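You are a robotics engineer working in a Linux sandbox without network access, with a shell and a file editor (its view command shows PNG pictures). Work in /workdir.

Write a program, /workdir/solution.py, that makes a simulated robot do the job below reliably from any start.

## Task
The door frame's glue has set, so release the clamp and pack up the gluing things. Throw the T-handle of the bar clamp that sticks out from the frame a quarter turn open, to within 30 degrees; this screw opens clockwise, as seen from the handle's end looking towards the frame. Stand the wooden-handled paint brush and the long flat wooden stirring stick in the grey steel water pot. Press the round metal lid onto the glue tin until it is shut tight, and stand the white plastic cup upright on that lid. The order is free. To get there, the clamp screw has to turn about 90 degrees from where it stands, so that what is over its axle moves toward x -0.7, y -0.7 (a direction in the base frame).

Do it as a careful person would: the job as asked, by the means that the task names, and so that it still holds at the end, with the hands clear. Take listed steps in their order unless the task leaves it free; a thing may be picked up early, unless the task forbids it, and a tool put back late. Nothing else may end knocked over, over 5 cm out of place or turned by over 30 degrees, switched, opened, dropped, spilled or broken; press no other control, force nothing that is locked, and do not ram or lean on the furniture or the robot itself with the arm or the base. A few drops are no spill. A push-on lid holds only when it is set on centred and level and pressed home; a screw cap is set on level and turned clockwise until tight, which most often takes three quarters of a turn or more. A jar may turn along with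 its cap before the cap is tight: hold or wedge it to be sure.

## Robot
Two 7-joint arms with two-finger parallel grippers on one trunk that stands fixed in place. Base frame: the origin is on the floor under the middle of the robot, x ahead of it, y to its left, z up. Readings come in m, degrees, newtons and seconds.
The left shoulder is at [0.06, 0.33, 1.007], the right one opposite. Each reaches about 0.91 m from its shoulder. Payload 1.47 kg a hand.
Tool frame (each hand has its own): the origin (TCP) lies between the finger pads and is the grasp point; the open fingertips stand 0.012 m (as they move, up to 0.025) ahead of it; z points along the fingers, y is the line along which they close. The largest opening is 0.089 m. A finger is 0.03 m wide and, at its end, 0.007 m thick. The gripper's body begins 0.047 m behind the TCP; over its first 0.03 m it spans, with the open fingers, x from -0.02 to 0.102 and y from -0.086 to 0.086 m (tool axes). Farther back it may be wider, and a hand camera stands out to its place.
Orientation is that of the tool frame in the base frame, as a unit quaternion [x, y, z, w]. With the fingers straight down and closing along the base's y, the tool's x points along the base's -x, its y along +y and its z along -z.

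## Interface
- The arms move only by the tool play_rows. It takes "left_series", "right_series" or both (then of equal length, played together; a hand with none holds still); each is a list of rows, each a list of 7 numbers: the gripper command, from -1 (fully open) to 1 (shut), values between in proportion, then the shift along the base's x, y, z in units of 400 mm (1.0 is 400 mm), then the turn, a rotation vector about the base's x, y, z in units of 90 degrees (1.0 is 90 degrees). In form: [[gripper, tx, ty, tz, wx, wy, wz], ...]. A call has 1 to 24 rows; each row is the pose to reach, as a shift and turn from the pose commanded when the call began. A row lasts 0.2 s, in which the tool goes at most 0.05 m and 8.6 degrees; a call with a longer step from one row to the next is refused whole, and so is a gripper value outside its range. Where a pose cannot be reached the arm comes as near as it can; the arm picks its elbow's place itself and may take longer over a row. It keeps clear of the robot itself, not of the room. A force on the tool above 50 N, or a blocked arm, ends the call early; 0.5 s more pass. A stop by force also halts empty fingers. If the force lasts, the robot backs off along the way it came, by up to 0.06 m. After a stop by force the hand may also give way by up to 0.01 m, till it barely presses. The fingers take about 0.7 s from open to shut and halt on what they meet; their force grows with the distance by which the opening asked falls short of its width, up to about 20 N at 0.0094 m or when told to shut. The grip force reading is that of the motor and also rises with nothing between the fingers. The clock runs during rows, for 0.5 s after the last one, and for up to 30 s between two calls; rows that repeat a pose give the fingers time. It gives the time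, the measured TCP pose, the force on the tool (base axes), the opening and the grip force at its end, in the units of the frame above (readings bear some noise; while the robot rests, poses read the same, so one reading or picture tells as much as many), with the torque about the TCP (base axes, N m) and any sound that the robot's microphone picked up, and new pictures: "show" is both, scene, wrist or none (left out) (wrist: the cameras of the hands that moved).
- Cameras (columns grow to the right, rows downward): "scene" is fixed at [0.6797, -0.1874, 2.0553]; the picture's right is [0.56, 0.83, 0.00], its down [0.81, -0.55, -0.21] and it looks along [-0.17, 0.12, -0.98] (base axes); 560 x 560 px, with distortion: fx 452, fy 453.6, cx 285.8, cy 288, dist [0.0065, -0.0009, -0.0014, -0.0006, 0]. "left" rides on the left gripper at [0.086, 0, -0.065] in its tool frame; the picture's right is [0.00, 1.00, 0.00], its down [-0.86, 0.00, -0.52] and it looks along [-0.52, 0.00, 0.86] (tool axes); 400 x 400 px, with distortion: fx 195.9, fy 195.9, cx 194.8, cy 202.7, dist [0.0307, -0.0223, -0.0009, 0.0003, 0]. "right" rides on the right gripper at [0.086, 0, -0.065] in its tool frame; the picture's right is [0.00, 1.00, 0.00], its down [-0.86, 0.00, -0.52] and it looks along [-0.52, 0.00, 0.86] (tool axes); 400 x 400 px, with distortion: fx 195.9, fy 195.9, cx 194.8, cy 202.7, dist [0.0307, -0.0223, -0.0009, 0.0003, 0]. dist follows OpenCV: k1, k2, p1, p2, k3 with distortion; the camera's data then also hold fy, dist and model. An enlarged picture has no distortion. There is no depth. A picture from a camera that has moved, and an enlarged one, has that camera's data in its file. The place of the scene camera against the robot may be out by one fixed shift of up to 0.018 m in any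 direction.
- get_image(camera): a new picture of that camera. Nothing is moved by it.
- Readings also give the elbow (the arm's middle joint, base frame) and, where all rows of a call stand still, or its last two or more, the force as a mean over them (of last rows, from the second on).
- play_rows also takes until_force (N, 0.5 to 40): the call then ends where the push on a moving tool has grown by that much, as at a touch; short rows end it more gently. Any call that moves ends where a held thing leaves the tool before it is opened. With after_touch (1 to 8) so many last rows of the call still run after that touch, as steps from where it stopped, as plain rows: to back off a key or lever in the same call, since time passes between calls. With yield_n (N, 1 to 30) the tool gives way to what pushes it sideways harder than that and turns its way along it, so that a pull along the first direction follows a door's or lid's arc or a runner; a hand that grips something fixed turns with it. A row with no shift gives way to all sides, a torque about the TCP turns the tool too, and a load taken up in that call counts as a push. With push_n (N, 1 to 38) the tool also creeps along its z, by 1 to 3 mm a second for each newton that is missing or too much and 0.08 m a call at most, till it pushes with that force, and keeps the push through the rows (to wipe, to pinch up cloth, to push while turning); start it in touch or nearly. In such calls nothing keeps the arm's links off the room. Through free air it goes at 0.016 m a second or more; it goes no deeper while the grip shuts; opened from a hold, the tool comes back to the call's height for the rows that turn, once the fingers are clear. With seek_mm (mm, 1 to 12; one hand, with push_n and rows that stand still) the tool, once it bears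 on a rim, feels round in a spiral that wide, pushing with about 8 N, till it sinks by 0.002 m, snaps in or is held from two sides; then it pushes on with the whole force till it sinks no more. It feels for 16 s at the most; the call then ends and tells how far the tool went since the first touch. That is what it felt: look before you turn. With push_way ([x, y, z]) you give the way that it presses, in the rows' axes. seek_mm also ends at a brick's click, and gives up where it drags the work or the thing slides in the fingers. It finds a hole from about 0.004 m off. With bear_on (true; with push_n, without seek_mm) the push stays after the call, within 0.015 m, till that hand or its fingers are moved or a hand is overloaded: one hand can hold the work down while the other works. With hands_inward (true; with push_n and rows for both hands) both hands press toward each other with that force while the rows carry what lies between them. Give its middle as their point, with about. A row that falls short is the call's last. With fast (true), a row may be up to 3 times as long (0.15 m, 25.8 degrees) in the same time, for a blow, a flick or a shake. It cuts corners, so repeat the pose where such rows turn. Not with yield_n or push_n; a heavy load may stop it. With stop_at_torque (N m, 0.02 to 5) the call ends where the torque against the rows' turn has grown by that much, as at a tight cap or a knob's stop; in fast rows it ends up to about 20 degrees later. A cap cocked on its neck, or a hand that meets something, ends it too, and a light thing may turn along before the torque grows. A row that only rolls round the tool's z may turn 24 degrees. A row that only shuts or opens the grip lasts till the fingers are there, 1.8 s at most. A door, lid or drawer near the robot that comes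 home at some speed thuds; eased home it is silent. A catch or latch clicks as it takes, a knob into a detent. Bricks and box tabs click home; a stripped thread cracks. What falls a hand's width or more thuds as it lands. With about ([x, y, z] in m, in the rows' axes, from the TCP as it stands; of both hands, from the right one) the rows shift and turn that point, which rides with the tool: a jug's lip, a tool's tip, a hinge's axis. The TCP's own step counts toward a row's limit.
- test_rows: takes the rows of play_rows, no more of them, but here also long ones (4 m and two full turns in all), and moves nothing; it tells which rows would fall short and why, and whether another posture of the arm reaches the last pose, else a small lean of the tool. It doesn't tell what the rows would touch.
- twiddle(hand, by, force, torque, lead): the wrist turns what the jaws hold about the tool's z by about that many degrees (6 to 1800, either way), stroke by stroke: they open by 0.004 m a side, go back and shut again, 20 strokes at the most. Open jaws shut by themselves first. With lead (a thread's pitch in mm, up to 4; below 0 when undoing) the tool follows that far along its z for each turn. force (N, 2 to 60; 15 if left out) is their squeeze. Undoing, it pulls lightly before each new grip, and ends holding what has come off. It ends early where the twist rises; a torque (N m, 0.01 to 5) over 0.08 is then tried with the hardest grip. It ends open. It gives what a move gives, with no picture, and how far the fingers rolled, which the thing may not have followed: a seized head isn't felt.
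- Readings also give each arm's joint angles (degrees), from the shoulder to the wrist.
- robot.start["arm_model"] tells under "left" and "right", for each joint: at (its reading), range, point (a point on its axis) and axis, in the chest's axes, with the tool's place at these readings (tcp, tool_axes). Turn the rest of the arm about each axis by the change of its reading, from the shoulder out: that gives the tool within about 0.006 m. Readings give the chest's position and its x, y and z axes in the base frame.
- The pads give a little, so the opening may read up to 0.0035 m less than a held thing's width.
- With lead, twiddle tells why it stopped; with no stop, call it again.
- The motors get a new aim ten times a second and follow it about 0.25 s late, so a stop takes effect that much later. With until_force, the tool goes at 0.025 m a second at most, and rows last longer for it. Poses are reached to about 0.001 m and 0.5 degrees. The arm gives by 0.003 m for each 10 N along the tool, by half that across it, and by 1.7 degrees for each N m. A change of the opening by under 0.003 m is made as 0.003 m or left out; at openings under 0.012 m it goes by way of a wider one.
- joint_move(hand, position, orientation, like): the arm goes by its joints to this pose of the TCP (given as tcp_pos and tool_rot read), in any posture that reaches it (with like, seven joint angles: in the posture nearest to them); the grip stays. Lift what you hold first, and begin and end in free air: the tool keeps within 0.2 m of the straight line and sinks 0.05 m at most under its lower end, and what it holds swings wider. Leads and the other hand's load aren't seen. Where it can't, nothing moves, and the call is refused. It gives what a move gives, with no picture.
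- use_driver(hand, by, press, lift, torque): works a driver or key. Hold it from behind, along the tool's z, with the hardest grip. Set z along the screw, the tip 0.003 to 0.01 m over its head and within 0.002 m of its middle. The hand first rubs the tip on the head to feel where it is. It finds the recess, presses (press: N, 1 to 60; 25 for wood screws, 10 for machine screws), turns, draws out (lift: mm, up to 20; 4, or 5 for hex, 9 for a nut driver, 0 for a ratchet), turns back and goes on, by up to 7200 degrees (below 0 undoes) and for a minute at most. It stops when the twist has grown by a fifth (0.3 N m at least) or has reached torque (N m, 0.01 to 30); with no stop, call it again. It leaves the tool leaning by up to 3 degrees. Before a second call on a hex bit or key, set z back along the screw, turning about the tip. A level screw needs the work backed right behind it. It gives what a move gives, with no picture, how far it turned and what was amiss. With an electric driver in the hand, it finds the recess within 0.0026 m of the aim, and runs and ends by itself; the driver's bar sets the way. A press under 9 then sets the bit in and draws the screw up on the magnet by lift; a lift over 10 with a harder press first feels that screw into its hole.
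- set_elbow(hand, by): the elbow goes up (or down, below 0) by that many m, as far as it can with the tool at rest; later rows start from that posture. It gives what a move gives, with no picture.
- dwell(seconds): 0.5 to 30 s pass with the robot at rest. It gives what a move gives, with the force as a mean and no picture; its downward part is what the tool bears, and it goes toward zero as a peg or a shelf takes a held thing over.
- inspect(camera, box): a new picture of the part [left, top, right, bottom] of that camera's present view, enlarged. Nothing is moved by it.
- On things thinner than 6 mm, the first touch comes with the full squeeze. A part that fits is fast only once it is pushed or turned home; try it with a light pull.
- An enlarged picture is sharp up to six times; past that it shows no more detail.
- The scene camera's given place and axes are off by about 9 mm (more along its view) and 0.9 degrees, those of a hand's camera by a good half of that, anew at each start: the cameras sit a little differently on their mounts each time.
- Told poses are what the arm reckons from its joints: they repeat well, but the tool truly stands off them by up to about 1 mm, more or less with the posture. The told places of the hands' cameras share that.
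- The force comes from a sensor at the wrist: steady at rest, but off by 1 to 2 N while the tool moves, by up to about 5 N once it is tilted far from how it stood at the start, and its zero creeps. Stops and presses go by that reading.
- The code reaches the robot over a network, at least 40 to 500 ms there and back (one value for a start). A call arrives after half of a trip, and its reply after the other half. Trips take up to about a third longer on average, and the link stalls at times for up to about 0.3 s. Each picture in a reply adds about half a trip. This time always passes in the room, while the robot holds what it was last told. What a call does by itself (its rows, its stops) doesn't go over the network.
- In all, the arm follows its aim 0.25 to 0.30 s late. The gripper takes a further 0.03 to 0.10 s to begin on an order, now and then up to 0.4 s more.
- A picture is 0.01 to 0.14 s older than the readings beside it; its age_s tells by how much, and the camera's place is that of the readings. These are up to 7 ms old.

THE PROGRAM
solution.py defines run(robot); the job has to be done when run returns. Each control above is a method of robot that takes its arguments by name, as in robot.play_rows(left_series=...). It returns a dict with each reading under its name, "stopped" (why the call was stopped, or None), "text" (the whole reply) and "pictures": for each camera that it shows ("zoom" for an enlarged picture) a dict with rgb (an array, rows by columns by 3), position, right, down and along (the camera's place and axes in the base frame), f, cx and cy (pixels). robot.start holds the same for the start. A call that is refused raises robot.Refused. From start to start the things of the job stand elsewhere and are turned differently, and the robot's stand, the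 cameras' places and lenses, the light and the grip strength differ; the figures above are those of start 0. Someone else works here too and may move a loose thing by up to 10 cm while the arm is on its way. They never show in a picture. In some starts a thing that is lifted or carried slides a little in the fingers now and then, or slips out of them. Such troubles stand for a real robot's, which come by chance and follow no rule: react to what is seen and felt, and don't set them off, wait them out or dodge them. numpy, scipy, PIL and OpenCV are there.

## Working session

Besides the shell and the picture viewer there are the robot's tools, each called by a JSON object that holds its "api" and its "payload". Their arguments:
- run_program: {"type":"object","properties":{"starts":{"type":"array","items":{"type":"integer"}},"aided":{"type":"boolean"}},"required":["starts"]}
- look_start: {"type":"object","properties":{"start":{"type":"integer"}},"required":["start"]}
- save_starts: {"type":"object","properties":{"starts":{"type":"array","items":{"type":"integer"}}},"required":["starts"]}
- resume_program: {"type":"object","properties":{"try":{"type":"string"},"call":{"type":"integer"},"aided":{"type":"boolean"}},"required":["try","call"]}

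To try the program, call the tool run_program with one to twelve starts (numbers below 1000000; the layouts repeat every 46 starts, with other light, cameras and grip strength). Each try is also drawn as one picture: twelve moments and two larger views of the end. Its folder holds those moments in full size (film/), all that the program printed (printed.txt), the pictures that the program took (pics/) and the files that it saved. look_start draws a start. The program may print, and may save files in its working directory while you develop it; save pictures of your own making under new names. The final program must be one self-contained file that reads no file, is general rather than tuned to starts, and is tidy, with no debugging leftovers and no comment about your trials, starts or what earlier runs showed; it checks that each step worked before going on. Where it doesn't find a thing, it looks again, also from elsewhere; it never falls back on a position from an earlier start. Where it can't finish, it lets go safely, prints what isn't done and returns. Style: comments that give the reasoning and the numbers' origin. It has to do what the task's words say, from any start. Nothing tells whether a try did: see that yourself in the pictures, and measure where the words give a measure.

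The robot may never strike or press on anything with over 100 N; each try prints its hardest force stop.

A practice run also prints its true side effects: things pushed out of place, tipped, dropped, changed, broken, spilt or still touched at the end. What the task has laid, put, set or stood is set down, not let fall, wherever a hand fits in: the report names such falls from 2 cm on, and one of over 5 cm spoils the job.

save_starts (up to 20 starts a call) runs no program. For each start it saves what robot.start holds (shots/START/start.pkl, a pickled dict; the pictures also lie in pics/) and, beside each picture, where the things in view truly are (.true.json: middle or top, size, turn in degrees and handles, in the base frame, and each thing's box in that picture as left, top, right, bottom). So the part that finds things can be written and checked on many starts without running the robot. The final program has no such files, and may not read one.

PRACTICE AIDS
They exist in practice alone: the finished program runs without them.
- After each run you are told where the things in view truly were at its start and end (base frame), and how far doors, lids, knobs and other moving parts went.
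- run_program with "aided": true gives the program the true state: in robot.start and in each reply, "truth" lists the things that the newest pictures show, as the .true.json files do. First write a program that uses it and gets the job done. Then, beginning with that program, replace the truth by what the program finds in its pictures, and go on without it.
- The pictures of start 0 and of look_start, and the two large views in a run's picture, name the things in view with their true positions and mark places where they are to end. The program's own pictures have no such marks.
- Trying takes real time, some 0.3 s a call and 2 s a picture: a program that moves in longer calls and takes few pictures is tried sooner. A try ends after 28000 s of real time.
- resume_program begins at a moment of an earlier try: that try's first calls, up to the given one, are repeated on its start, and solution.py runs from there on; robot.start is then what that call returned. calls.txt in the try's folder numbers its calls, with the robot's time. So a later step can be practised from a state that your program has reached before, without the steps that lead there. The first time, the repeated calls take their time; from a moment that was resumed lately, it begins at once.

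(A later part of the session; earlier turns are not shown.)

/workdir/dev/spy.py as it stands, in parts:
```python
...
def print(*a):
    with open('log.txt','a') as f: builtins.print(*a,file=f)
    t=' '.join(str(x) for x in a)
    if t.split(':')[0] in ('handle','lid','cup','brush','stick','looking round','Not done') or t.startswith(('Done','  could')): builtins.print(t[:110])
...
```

```bash
cd /workdir; python3 - <<'EOF'
import re,glob,numpy as np
sh=np.array([0.06,-0.33]); out={}
for f in sorted(glob.glob('runs/0[12]*/log.txt')):
    if '028_' in f or '027_' in f or '029_' in f: continue
    for l in open(f):
        m=re.match(r'\s+#(\d+)\((\d+)\) MOVED (.*?) \[(.*?)\] -> \[(.*?)\] rel .* w ([\d.]+)',l)
        if not m: continue
        a,b=(np.array(m.group(k).split(),float) for k in (4,5)); d=np.linalg.norm(b-a)
        if abs(a[2]-b[2])<0.002 and 0.025<d<0.13 and int(m.group(1))-int(m.group(2))<=3:
            w=float(m.group(6)); n=m.group(3)
            if n=='tin lid' and abs(w-0.02)<0.002 and False: continue
            out.setdefault(n,[]).append('%s:%.2f>%.2f(%d,w%d)'%(f.split('start')[1].split('/')[0],np.linalg.norm(a[:2]-sh),np.linalg.norm(b[:2]-sh),d*1000,w*1000))
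for n,v in out.items():
    if n!='tin lid': print(n,' '.join(v))
EOF
cat dev/fake.py | sed -n 1,75p | cut -c1-210
```

```text
glue cup 7:0.84>0.81(72,w88) 54:0.72>0.67(84,w88) 55:0.79>0.72(73,w88) 86:0.74>0.71(60,w88) 95:0.59>0.65(93,w88) 107:0.60>0.61(89,w88) 179:0.76>0.71(58,w88) 189:0.85>0.79(73,w88) 204:0.79>0.86(91,w88) 206:0.84>0.79(78,w88) 216:0.76>0.75(64,w88) 254:0.78>0.73(57,w88)
stirring stick 52:0.80>0.74(68,w20) 55:0.71>0.73(29,w20) 82:0.77>0.73(37,w19) 109:0.77>0.74(55,w42) 105:0.65>0.63(58,w42) 111:0.71>0.74(52,w42) 162:0.67>0.65(86,w19) 166:0.79>0.69(101,w20) 169:0.78>0.70(87,w20) 170:0.76>0.71(77,w19) 189:0.77>0.70(75,w20) 191:0.77>0.74(47,w19) 216:0.76>0.71(78,w19) 220:0.77>0.67(105,w20) 189:0.77>0.71(68,w20) 237:0.87>0.78(94,w19) 237:0.78>0.73(55,w20) 237:0.73>0.65(86,w41) 239:0.71>0.73(30,w19) 250:0.70>0.78(86,w42) 264:0.48>0.45(47,w20) 280:0.79>0.69(104,w20) 292:0.73>0.76(30,w19) 292:0.76>0.77(26,w19) 304:0.79>0.69(100,w20) 308:0.76>0.71(74,w19) 312:0.77>0.68(94,w20)
red pencil 66:0.47>0.49(31,w20)
paint brush 111:0.66>0.61(67,w20) 111:0.61>0.56(54,w20) 113:0.55>0.60(62,w49) 105:0.48>0.47(41,w19) 111:0.66>0.62(46,w20) 165:0.62>0.59(44,w19) 165:0.59>0.61(48,w19) 172:0.39>0.38(34,w19) 172:0.38>0.33(53,w19) 172:0.33>0.28(82,w19) 183:0.66>0.62(40,w20) 183:0.62>0.63(49,w20) 191:0.59>0.63(52,w49) 192:0.51>0.53(54,w19) 192:0.53>0.49(35,w19) 197:0.48>0.56(79,w49) 197:0.57>0.58(97,w19) 206:0.71>0.68(42,w19) 224:0.61>0.61(43,w20) 224:0.61>0.62(43,w20) 264:0.51>0.51(60,w50)
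tape measure 172:0.27>0.26(28,w19)
wooden wedge 197:0.93>0.95(50,w19) 197:0.95>0.93(50,w19) 197:0.93>0.95(50,w19) 197:0.95>0.93(50,w19)
"""Kinematic stand-in for the robot: checks the planning on all layouts offline."""
import sys,time,io,contextlib; sys.path.insert(0,'/workdir/dev')
from lib import *
exec(open('/workdir/src/e_job.py').read())
CL=[(-0.405,-0.087),(-0.461,-0.311),(-0.52,-0.456)]
class Eyes(Eyes):
    def picture(s,arm=None): return None
    def follow(s,*a): return True
    def find(s,*a): return True
    def moved(s,name): return False
    def calibrate(s): pass
    def look(s,arm,name):
        if name=='lid' and s.things['lid'].place[2]>0.94 and apart(s.things['lid'].place,s.things['tin'].place)<0.01: s.things['lid']=Thing(at_height(s.things['tin'].place,0.943))
        return s.things[name]
    def bar_angle(s,arm):
        s.k=getattr(s,'k',0)+1; return 0 if s.k==1 else 90
    def in_hand(s,arm,name,held,end): return held
class FArm(Arm):
    def play(s,poses,**kw):
        s.parked=False
        for T in poses:
            q,m=s.chain.solve(s.posture[None],T[None],3,0.02); s.posture=q[0]
            if m[0]>0.003 or s.chain.leeway(q[0])<0: raise Trouble('fake: short %.3f %s'%(m[0],q[0].round()))
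        s.pose=s.aim=poses[-1]; s.text='snap'; return False
    def can_go(s,g): return True
    def grip(s,o):
        s.opening=o; s.width={0.0:s.robot.expect,CUP_GRIP:0.075}.get(o,o)
    def swing(s,q,goal):
        s.robot.swing+=np.abs(q-s.posture).max(); s.posture=q; s.pose=s.aim=s.chain.forward(q)[0] if goal is None else goal; s.parked=False
Arm=FArm
class FJob(Job):
    def attempt(s,name,*actions):
        for a in actions: a()
        return True
    def survey(s):
        for arm in s.arms: s.park(arm)
        class Sc: tones_at=lambda l: l
        s.scene=Sc
        if not s.things:
            tr=s.eyes.robot.tr; s.things.update(true_things(tr)); s.eyes.robot.edit(s.things)
            fr=s.things['frame']; at=lambda a,b: fr.place+a*fr.along+b*fr.across
            s.clutter=[Solid(at(*CL[0]),0.865,0.04),Solid(at(*CL[1]),0.81,0.007,fr.azimuth+70,(0.06,0.004)),Solid(at(*CL[2]),0.865,0.007,fr.azimuth+165,(0.06,0.035))]
    def land(s,arm,goal,slack,force=2):
        arm.move(goal); return 0.0
    def begin(s,ways,*a,**k):
        w=super().begin(ways,*a,**k)
        s._laid=w.poses[min(1,len(w.poses)-1)]
        s.log.append('%s:%.1f%s'%(w.arm.side[0],w.cost,str(tuple(round(float(x),2) if abs(x)<1 else int(x) for x in np.atleast_1d(w.note))).replace(' ','') if w.note is not None else '')); return w
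    def pick_rod(s,name,st):
        s.eyes.robot.expect=0.025 if name=='brush' else 0.02; s.log.append(name); return super().pick_rod(name,st)
    def lay_rod_anew(s,name,st,spots):
        s.log.append('RELAY'); super().lay_rod_anew(name,st,spots)
        fr=s._laid@s._held; s.things[name]=Thing(at_height(fr[:3,3],s.things[name].place[2]),bearing(fr[:3,0]))
    def ways_onto_bench(s,name,held,spots):
        s._held=held; return super().ways_onto_bench(name,held,spots)
    def calibrate(s): s.log=[]
    def drag(s,name,*a):
        if name!='lid': s.log.append('DRAG-'+name)
        return super().drag(name,*a)
def fake(s,edit=lambda things:None):
    st,tr=load(s)
    class R: start=st; expect=0.007; swing=0
    R.tr=tr; R.edit=edit; j=FJob(R); j.log=[]; t=time.time()
    try:
        with contextlib.redirect_stdout(io.StringIO()): j.work()
        res='ok' if len(j.done)==5 else 'FAIL '+str(j.done)
    except Trouble as e: res='FAIL '+str(e)
    return ' '.join([str(s),res,'%.0fs'%(time.time()-t),str(int(R.swing))]+j.log)
if __name__=='__main__':
  for s in [int(a) for a in sys.argv[1:]] or range(46): print(fake(s),flush=True)
```

```bash
cd /workdir; ls; wc -l src/*.py solution.py
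```

```text
dev
pics
runs
shots
solution.py
solution_v7.py
solution_v8.py
src
src_v1
src_v2
src_v3
src_v4
src_v5
src_v6
src_v7
src_v8
start0
viz
   146 src/a_head.py
   210 src/b_plan.py
   140 src/c_arm.py
   292 src/d1_see.py
   252 src/d2_eyes.py
   857 src/e_job.py
  1897 solution.py
  3794 total
```

```bash
cd /workdir; cat src/a_head.py src/b_plan.py
```

```text
"""Release the bar clamp and pack up the gluing things.

The job is done in this order: clamp, lid, cup, brush, stick.  Brush and stick come last because
they stand tall in the pot and would be in the way of the other work; the wide brush goes in first.

Each step looks for its things, plans with a model of the arms and the room, looks again from
close by just before it touches anything, and checks the outcome.  A step that goes wrong is
begun again from a fresh look.  Lengths are in metres, angles in degrees, forces in newtons.
"""
from dataclasses import dataclass, field, replace
from functools import lru_cache
from itertools import product

import cv2
import numpy as np
from scipy.optimize import least_squares
from scipy.spatial.transform import Rotation

# Sizes of the workplace and its things, measured in rectified pictures and by touch.
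BENCH = 0.800           # height of the bench top
FRAME = 0.843           # height of the door frame's upper face
STILE_WIDTH = 0.139     # the frame's member that lies along the bench's edge
BENCH_MARGIN = 0.012    # by this much the bench reaches past the stile
AXLE = 0.824            # height of the clamp screw
BAR_HALF, BAR_RADIUS = 0.077, 0.0065        # the T-handle's cross bar
TIN_TOP, TIN_RADIUS = 0.938, 0.059
LID_THICK, LID_RADIUS = 0.007, 0.055
LID_SHUT = TIN_TOP + 0.004                  # the lid's upper face when it is pressed home
CUP_HEIGHT, CUP_RADIUS = 0.075, 0.038
POT_TOP, POT_FLOOR, POT_RADIUS = 0.895, 0.805, 0.036
ON_EDGE = BENCH + 0.05  # the top of a brush that has fallen so as to stand on its narrow side

# The gripper.  Its fingers swing on links, so the tips advance as they shut.
FULL_OPEN = 0.089
TIP_BY_OPENING = ([0.0, 0.02, 0.03, 0.045, 0.06, 0.07, 0.08, 0.089],
                  [0.0242, 0.0253, 0.025, 0.0238, 0.0211, 0.0189, 0.0158, 0.0124])
FINGER_HALF = 0.015     # half a finger's width
CAMERA_PLACE = np.array([0.086, 0.0, -0.065])       # in the tool frame
CAMERA_LEAN = 31.2      # the hand camera looks this far off the tool's z, toward the fingers

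UP = np.array([0.0, 0.0, 1.0])


class Trouble(Exception):
    """Something did not go as planned; the step has to begin again from a new look."""


class NoRoute(Trouble):
    """The arm cannot get there.  Nothing has touched anything."""


# ---------------------------------------------------------------------------------- geometry

def unit(vector):
    return vector / np.linalg.norm(vector, axis=-1, keepdims=True)


def flat(azimuth):
    """The level unit vector that points at this azimuth."""
    return np.array([np.cos(np.radians(azimuth)), np.sin(np.radians(azimuth)), 0.0])


def bearing(vector):
    return float(np.degrees(np.arctan2(vector[1], vector[0])))


def wrap(angle):
    return (angle + 180.0) % 360.0 - 180.0


def at_height(place, height):
    return np.array([place[0], place[1], height])


def apart(first, second):
    """Distance of two places as seen from above."""
    return float(np.hypot(first[0] - second[0], first[1] - second[1]))


def turn(rotation_vector):
    return Rotation.from_rotvec(rotation_vector, degrees=True).as_matrix()


def pose(place, axes):
    """A 4 x 4 transform; stacks of places and axes give a stack of them."""
    result = np.zeros(np.shape(place)[:-1] + (4, 4))
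    result[..., :3, :3], result[..., :3, 3], result[..., 3, 3] = axes, place, 1.0
    return result


def apply(transform, points):
    """Carry points (n x 3) by a transform, or by each of a stack of transforms."""
    return points @ np.swapaxes(transform[..., :3, :3], -1, -2) + transform[..., None, :3, 3]


def shifted(transform, shift):
    return pose(transform[:3, 3] + shift, transform[:3, :3])


def backed(transform, distance):
    """The tool's pose drawn back along its fingers."""
    return shifted(transform, -distance * transform[:3, 2])


def hand_pose(place, azimuth, tilt, roll=0.0):
    """Fingers tilted from straight down toward the azimuth; with no roll the camera leads."""
    ahead, tilt = flat(azimuth), np.radians(tilt)
    x = ahead * np.cos(tilt) + UP * np.sin(tilt)
    z = ahead * np.sin(tilt) - UP * np.cos(tilt)
    return pose(place, np.column_stack([x, np.cross(z, x), z]) @ turn(roll * UP))


def tip_ahead(opening):
    return float(np.interp(opening, *TIP_BY_OPENING))


def between(start, end, step, angle):
    """Evenly spaced poses from start (left out) to end; both may be stacks of poses."""
    shift = end[..., :3, 3] - start[..., :3, 3]
    swing = Rotation.from_matrix(end[..., :3, :3] @ np.swapaxes(start[..., :3, :3], -1, -2))
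    swing = swing.as_rotvec(degrees=True)
    count = max(np.linalg.norm(shift, axis=-1).max() / step,
                np.linalg.norm(swing, axis=-1).max() / angle)
    shares = np.linspace(0.0, 1.0, int(count) + 2)[1:]
    return [pose(start[..., :3, 3] + share * shift, turn(share * swing) @ start[..., :3, :3])
            for share in shares]


@dataclass
class Thing:
    """Where a thing was last seen: the middle of its upper face, and the way that it points."""
    place: np.ndarray
    azimuth: float = 0.0

    @property
    def along(self):
        return flat(self.azimuth)

    @property
    def across(self):
        """The level direction to its left."""
        return flat(self.azimuth + 90.0)

    @property
    def pose(self):
        return pose(self.place, turn(self.azimuth * UP))


# ------------------------------------------------------------------------- models for planning

@dataclass
class Solid:
    """An upright prism from the floor to its top; in plan, a rectangle grown by a radius."""
    centre: np.ndarray
    top: float
    radius: float = 0.0
    azimuth: float = 0.0
    halves: tuple = (0.0, 0.0)

    def distance(self, points):
        x, y = points[..., 0] - self.centre[0], points[..., 1] - self.centre[1]
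        cos, sin, _ = flat(self.azimuth)
        along = np.maximum(np.abs(x * cos + y * sin) - self.halves[0], 0.0)
        across = np.maximum(np.abs(y * cos - x * sin) - self.halves[1], 0.0)
        side = np.maximum(np.hypot(along, across) - self.radius, 0.0)
        return np.hypot(side, np.maximum(points[..., 2] - self.top, 0.0))


NO_LOAD = np.zeros((0, 4))
LINK_RADII = [0.07, 0.06, 0.06, 0.06, 0.06, 0.05, 0.05]     # elbow, four along the forearm, two at the wrist
# Balls (x, y, z, radius in the tool frame) that cover the gripper's body, camera and flange, sized
# from the robot's specification and its outline in the scene camera.
HAND_BALLS = np.array([
    [0, 0, -0.067, 0.022], [0, 0.03, -0.067, 0.022], [0, -0.03, -0.067, 0.022],
    [0, 0.02, -0.115, 0.038], [0, -0.02, -0.115, 0.038], [-0.03, 0, -0.1, 0.032],
    [0.085, 0, -0.076, 0.028], [0.055, 0, -0.1, 0.028],
    [0, 0, -0.165, 0.042], [0, 0, -0.21, 0.042], [0, 0, -0.25, 0.048]])


def finger_balls(opening):
    """Balls that cover both fingers, from the tips back to the knuckles."""
    tip, pad = tip_ahead(opening), opening / 2
    one = np.array([[0.009, pad + 0.004, tip - 0.006, 0.007], [-0.009, pad + 0.004, tip - 0.006, 0.007],
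                    [0, pad + 0.006, tip - 0.025, 0.015], [0, pad + 0.018, tip - 0.048, 0.017],
                    [0, 0.041 + 0.32 * opening, -0.047, 0.018]])
    return np.vstack([one, one * [1, -1, 1, 1]])


class Chain:
    """One arm's kinematics, from the model that the robot tells.  Works on stacks of postures."""
    LEVER = 0.25        # a turn of the tool weighs as much as its shift at about the hand's length

    def __init__(self, start, side):
        model = start["arm_model"][side]
        chest = pose(np.array(start["chest position"]), np.array(start["chest axes"]).T)
        self.told_at = np.array(model["at"])
        self.low, self.high = np.array(model["range"]).T
        self.points = apply(chest, np.array(model["point"]))
        self.axes = unit(np.array(model["axis"]) @ chest[:3, :3].T)
        self.tool = chest @ pose(np.array(model["tcp"]), np.array(model["tool_axes"]).T)
        self.shoulder = self.points[0]

    def forward(self, posture):
        """The tool's pose, and each joint's place and axis."""
        change = np.radians(posture - self.told_at)[..., None, None]
        axes, shift = np.eye(3) + 0 * change[..., 0, :, :], 0 * posture[..., :3]
        joint_places, joint_axes = [], []
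        for joint, (point, axis) in enumerate(zip(self.points, self.axes)):
            joint_places.append(axes @ point + shift)
            joint_axes.append(axes @ axis)
            cross, angle = np.cross(np.eye(3), axis), change[..., joint, :, :]
            axes = axes @ (np.eye(3) + np.sin(angle) * cross + (1 - np.cos(angle)) * (cross @ cross))
            shift = joint_places[-1] - axes @ point
        return pose(shift, axes) @ self.tool, np.stack(joint_places, -2), np.stack(joint_axes, -2)

    def solve(self, posture, goal, rounds, pull):
        """Damped least squares toward the goal poses; gives the postures and what they miss by.

        Like the robot's own controller it takes the least joint motion, with a pull that
        untwists the upper arm (third joint) and so keeps the elbow up.
        """
        for count in range(rounds + 1):
            tool, places, axes = self.forward(posture)
            swing = Rotation.from_matrix(goal[:, :3, :3] @ np.swapaxes(tool[:, :3, :3], 1, 2))
            miss = np.hstack([goal[:, :3, 3] - tool[:, :3, 3], self.LEVER * swing.as_rotvec()])
            if count == rounds:
                return posture, np.linalg.norm(miss, axis=1)
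            rates = np.concatenate([np.cross(axes, tool[:, None, :3, 3] - places), self.LEVER * axes], 2)
            wish = np.zeros_like(posture)
            wish[:, 2] = -pull * np.radians(posture[:, 2]) * (count < rounds - 2)
            miss -= np.einsum("nj,njk->nk", wish, rates)
            normal = np.swapaxes(rates, 1, 2) @ rates + 1e-4 * np.eye(6)
            step = np.degrees(wish + (rates @ np.linalg.solve(normal, miss[..., None]))[..., 0])
            posture = posture + step / np.maximum(np.abs(step).max(1, keepdims=True) / 25.0, 1.0)

    def postures_for(self, goals):
        """Elbow-up postures that reach the poses, with the index of the pose that each is for."""
        wrists = np.array([[0, 70], [0, -50], [90, 70], [-90, 70], [175, 70]])      # joints 5 and 6
        index = np.repeat(np.arange(len(goals)), len(wrists))
        goals = goals[index]
        outward = goals[:, :3, 3] - self.LEVER * goals[:, :3, 2] - self.shoulder
        seeds = np.tile([0.0, 10.0, 0.0, 70.0, 0.0, 0.0, 0.0], (len(goals), 1))
        seeds[:, 0] = np.degrees(np.arctan2(outward[:, 1], outward[:, 0])) * self.axes[0, 2]
        seeds[:, 4:6] = np.tile(wrists, (len(goals) // len(wrists), 1))
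        postures, miss = self.solve(seeds, goals, 24, 0.3)
        postures = wrap(postures)
        good = np.flatnonzero((miss < 0.001) & (self.leeway(postures) > 5.0))
        # Several seeds end in the same posture: keep one of each.
        kinds = np.column_stack([index[good], np.round(postures[good] / 20.0)])
        good = good[np.unique(kinds, axis=0, return_index=True)[1]]
        return postures[good], index[good]

    def leeway(self, posture):
        """Degrees to the nearest joint limit.  The elbow is straight at 23; 33 counts as a limit."""
        margin = np.minimum(posture - self.low, self.high - posture).min(-1)
        return np.minimum(margin, posture[..., 3] - 33.0)

    def balls(self, posture, opening, load=NO_LOAD):
        """Centres and radii of balls that cover elbow, forearm, wrist, hand, fingers and load."""
        tool, places, axes = self.forward(posture)
        elbow, wrist, roll = places[..., 3:4, :], places[..., 5:6, :], axes[..., 4:5, :]
        forearm = unit(roll * np.sum(roll * (elbow - wrist), -1, keepdims=True))
        balls = np.vstack([HAND_BALLS, finger_balls(opening), load])
        centres = [elbow, wrist + forearm * np.array([[0.08], [0.16], [0.24], [0.31]]),
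                   wrist + axes[..., 5:6, :] * np.array([[0.04], [-0.04]]), apply(tool, balls[:, :3])]
        return np.concatenate(centres, -2), np.concatenate([LINK_RADII, balls[:, 3]])

    def clearance(self, posture, solids, opening, load=NO_LOAD, touched=()):
        """The narrowest gap between the moving arm and the room, or its own trunk and upper arm.

        Fingers and load may meet the solids that are named as touched.
        """
        centres, radii = self.balls(posture, opening, load)
        elbow, hand, fingers = centres[..., :1, :], len(LINK_RADII), len(LINK_RADII) + len(HAND_BALLS)
        gap = np.full(posture.shape[:-1], 1.0)
        for name, solid in solids.items():
            end = fingers if name in touched else None
            gap = np.minimum(gap, (solid.distance(centres[..., :end, :]) - radii[:end]).min(-1))
        trunk = Solid(self.shoulder, self.shoulder[2], 0.01)
        gap = np.minimum(gap, (trunk.distance(centres[..., 1:, :]) - radii[1:]).min(-1) - 0.075)
        for share in (0.35, 0.7, 1.0):
            middle = self.shoulder + share * (elbow - self.shoulder)
            own = np.linalg.norm(centres[..., hand:, :] - middle, axis=-1) - radii[hand:]
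            gap = np.minimum(gap, own.min(-1) - 0.08)
        return gap


@dataclass
class Way:
    """One way to do a piece of work: tool poses that are joined by straight moves."""
    poses: list
    cost: float = 0.0
    load: np.ndarray = field(default_factory=lambda: NO_LOAD)     # balls in the tool frame
    note: object = None             # whatever the step needs to know about this way
    arm: object = None              # filled in by the planner, like the posture at the first pose
    posture: np.ndarray = None


def rate_ways(arm, ways, solids, opening, touched=(), posture=None):
    """The ways that this arm can go, cheapest first; each pays for tight gaps and joint limits.

    All ways have the same number of poses and the same load.  With a posture given they all begin
    from it, else from any posture that reaches their first pose.
    """
    chain, paths = arm.chain, np.array([way.poses for way in ways])
    if posture is None:
        starts, index = chain.postures_for(paths[:, 0])
    else:
        starts, index = np.tile(posture, (len(ways), 1)), np.arange(len(ways))
    now, gap, leeway = starts, np.ones(len(starts)), np.full(len(starts), 90.0)
    haste = np.zeros(len(starts))
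    path = [paths[:, 0]]
    for leg in range(1, paths.shape[1]):
        path += between(paths[:, leg - 1], paths[:, leg], 0.03, 12.0)
    for goals in path:
        if not len(index):
            return []
        new, miss = chain.solve(now, goals[index], 3, 0.02)
        haste = np.maximum(haste, np.abs(new - now).max(1))
        leeway = np.minimum(leeway, chain.leeway(new))
        gap = np.minimum(gap, chain.clearance(new, solids, opening, ways[0].load, touched))
        # A joint that has to swing over 30 degrees in one short step is at a singular posture.
        good = (miss < 0.002) & (leeway > 5.0) & (gap > 0.003) & (haste < 30.0)
        starts, index, now = starts[good], index[good], new[good]
        gap, leeway, haste = gap[good], leeway[good], haste[good]
    costs = (4.0 * np.maximum(1 - gap / 0.04, 0) ** 2 + 3.0 * np.maximum(1 - leeway / 35.0, 0) ** 2
             + np.maximum(haste / 15.0 - 1, 0) + np.abs(starts - arm.posture).sum(1) / 600.0)
    rated = [replace(ways[i], cost=ways[i].cost + cost, arm=arm, posture=start)
             for i, cost, start in zip(index, costs, starts)]
    return sorted(rated, key=lambda way: way.cost)


def joint_route(arm, goal, solids):
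    """Postures that lead to the goal on straight joint moves, well clear of the room.

    The direct move is tried first, then detours with the shoulder, elbow and wrist bent otherwise.
    """
    chain, start, chance = arm.chain, arm.posture, np.random.default_rng(0)
    ends = chain.clearance(np.array([start, goal]), solids, arm.opening, arm.load)
    shares = np.linspace(0.0, 1.0, 13)[1:, None]
    for spread, count in ((0.0, 1), (0.5, 60), (1.0, 120), (1.6, 200)):
        bend = spread * (chance.normal(size=(count, 2, 7)) * [15, 15, 0, 20, 15, 25, 15] + [0, -20, 0, 0, 0, 0, 0])
        along = np.sort(chance.uniform(-0.3, 1.3, size=(count, 2, 1)).clip(0, 1), axis=1)
        vias = (start + along * (goal - start) + bend).clip(chain.low + 8, chain.high - 25)
        routes = np.concatenate([np.tile(start, (count, 1, 1)), vias, np.tile(goal, (count, 1, 1))], 1)
        if not spread:
            routes = np.array([[start, (2 * start + goal) / 3, (start + 2 * goal) / 3, goal]])
        samples = (routes[:, :-1, None] + shares * np.diff(routes, axis=1)[:, :, None]).reshape(count, -1, 7)
        # 4 cm are asked for; near its ends a route need only be as clear as the ends themselves.
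        off = [np.abs(samples - end).max(-1) for end in (start, goal)]
        asked = np.minimum(0.04, np.minimum(*(gap - 0.003 + 0.001 * far for gap, far in zip(ends, off))))
        clear = (chain.clearance(samples, solids, arm.opening, arm.load) >= asked).all(1)
        if clear.any():
            lengths = np.linalg.norm(np.diff(routes[clear], axis=1), axis=2).sum(1)
            return list(routes[clear][lengths.argmin(), 1:]) if spread else [goal]
    return None
```

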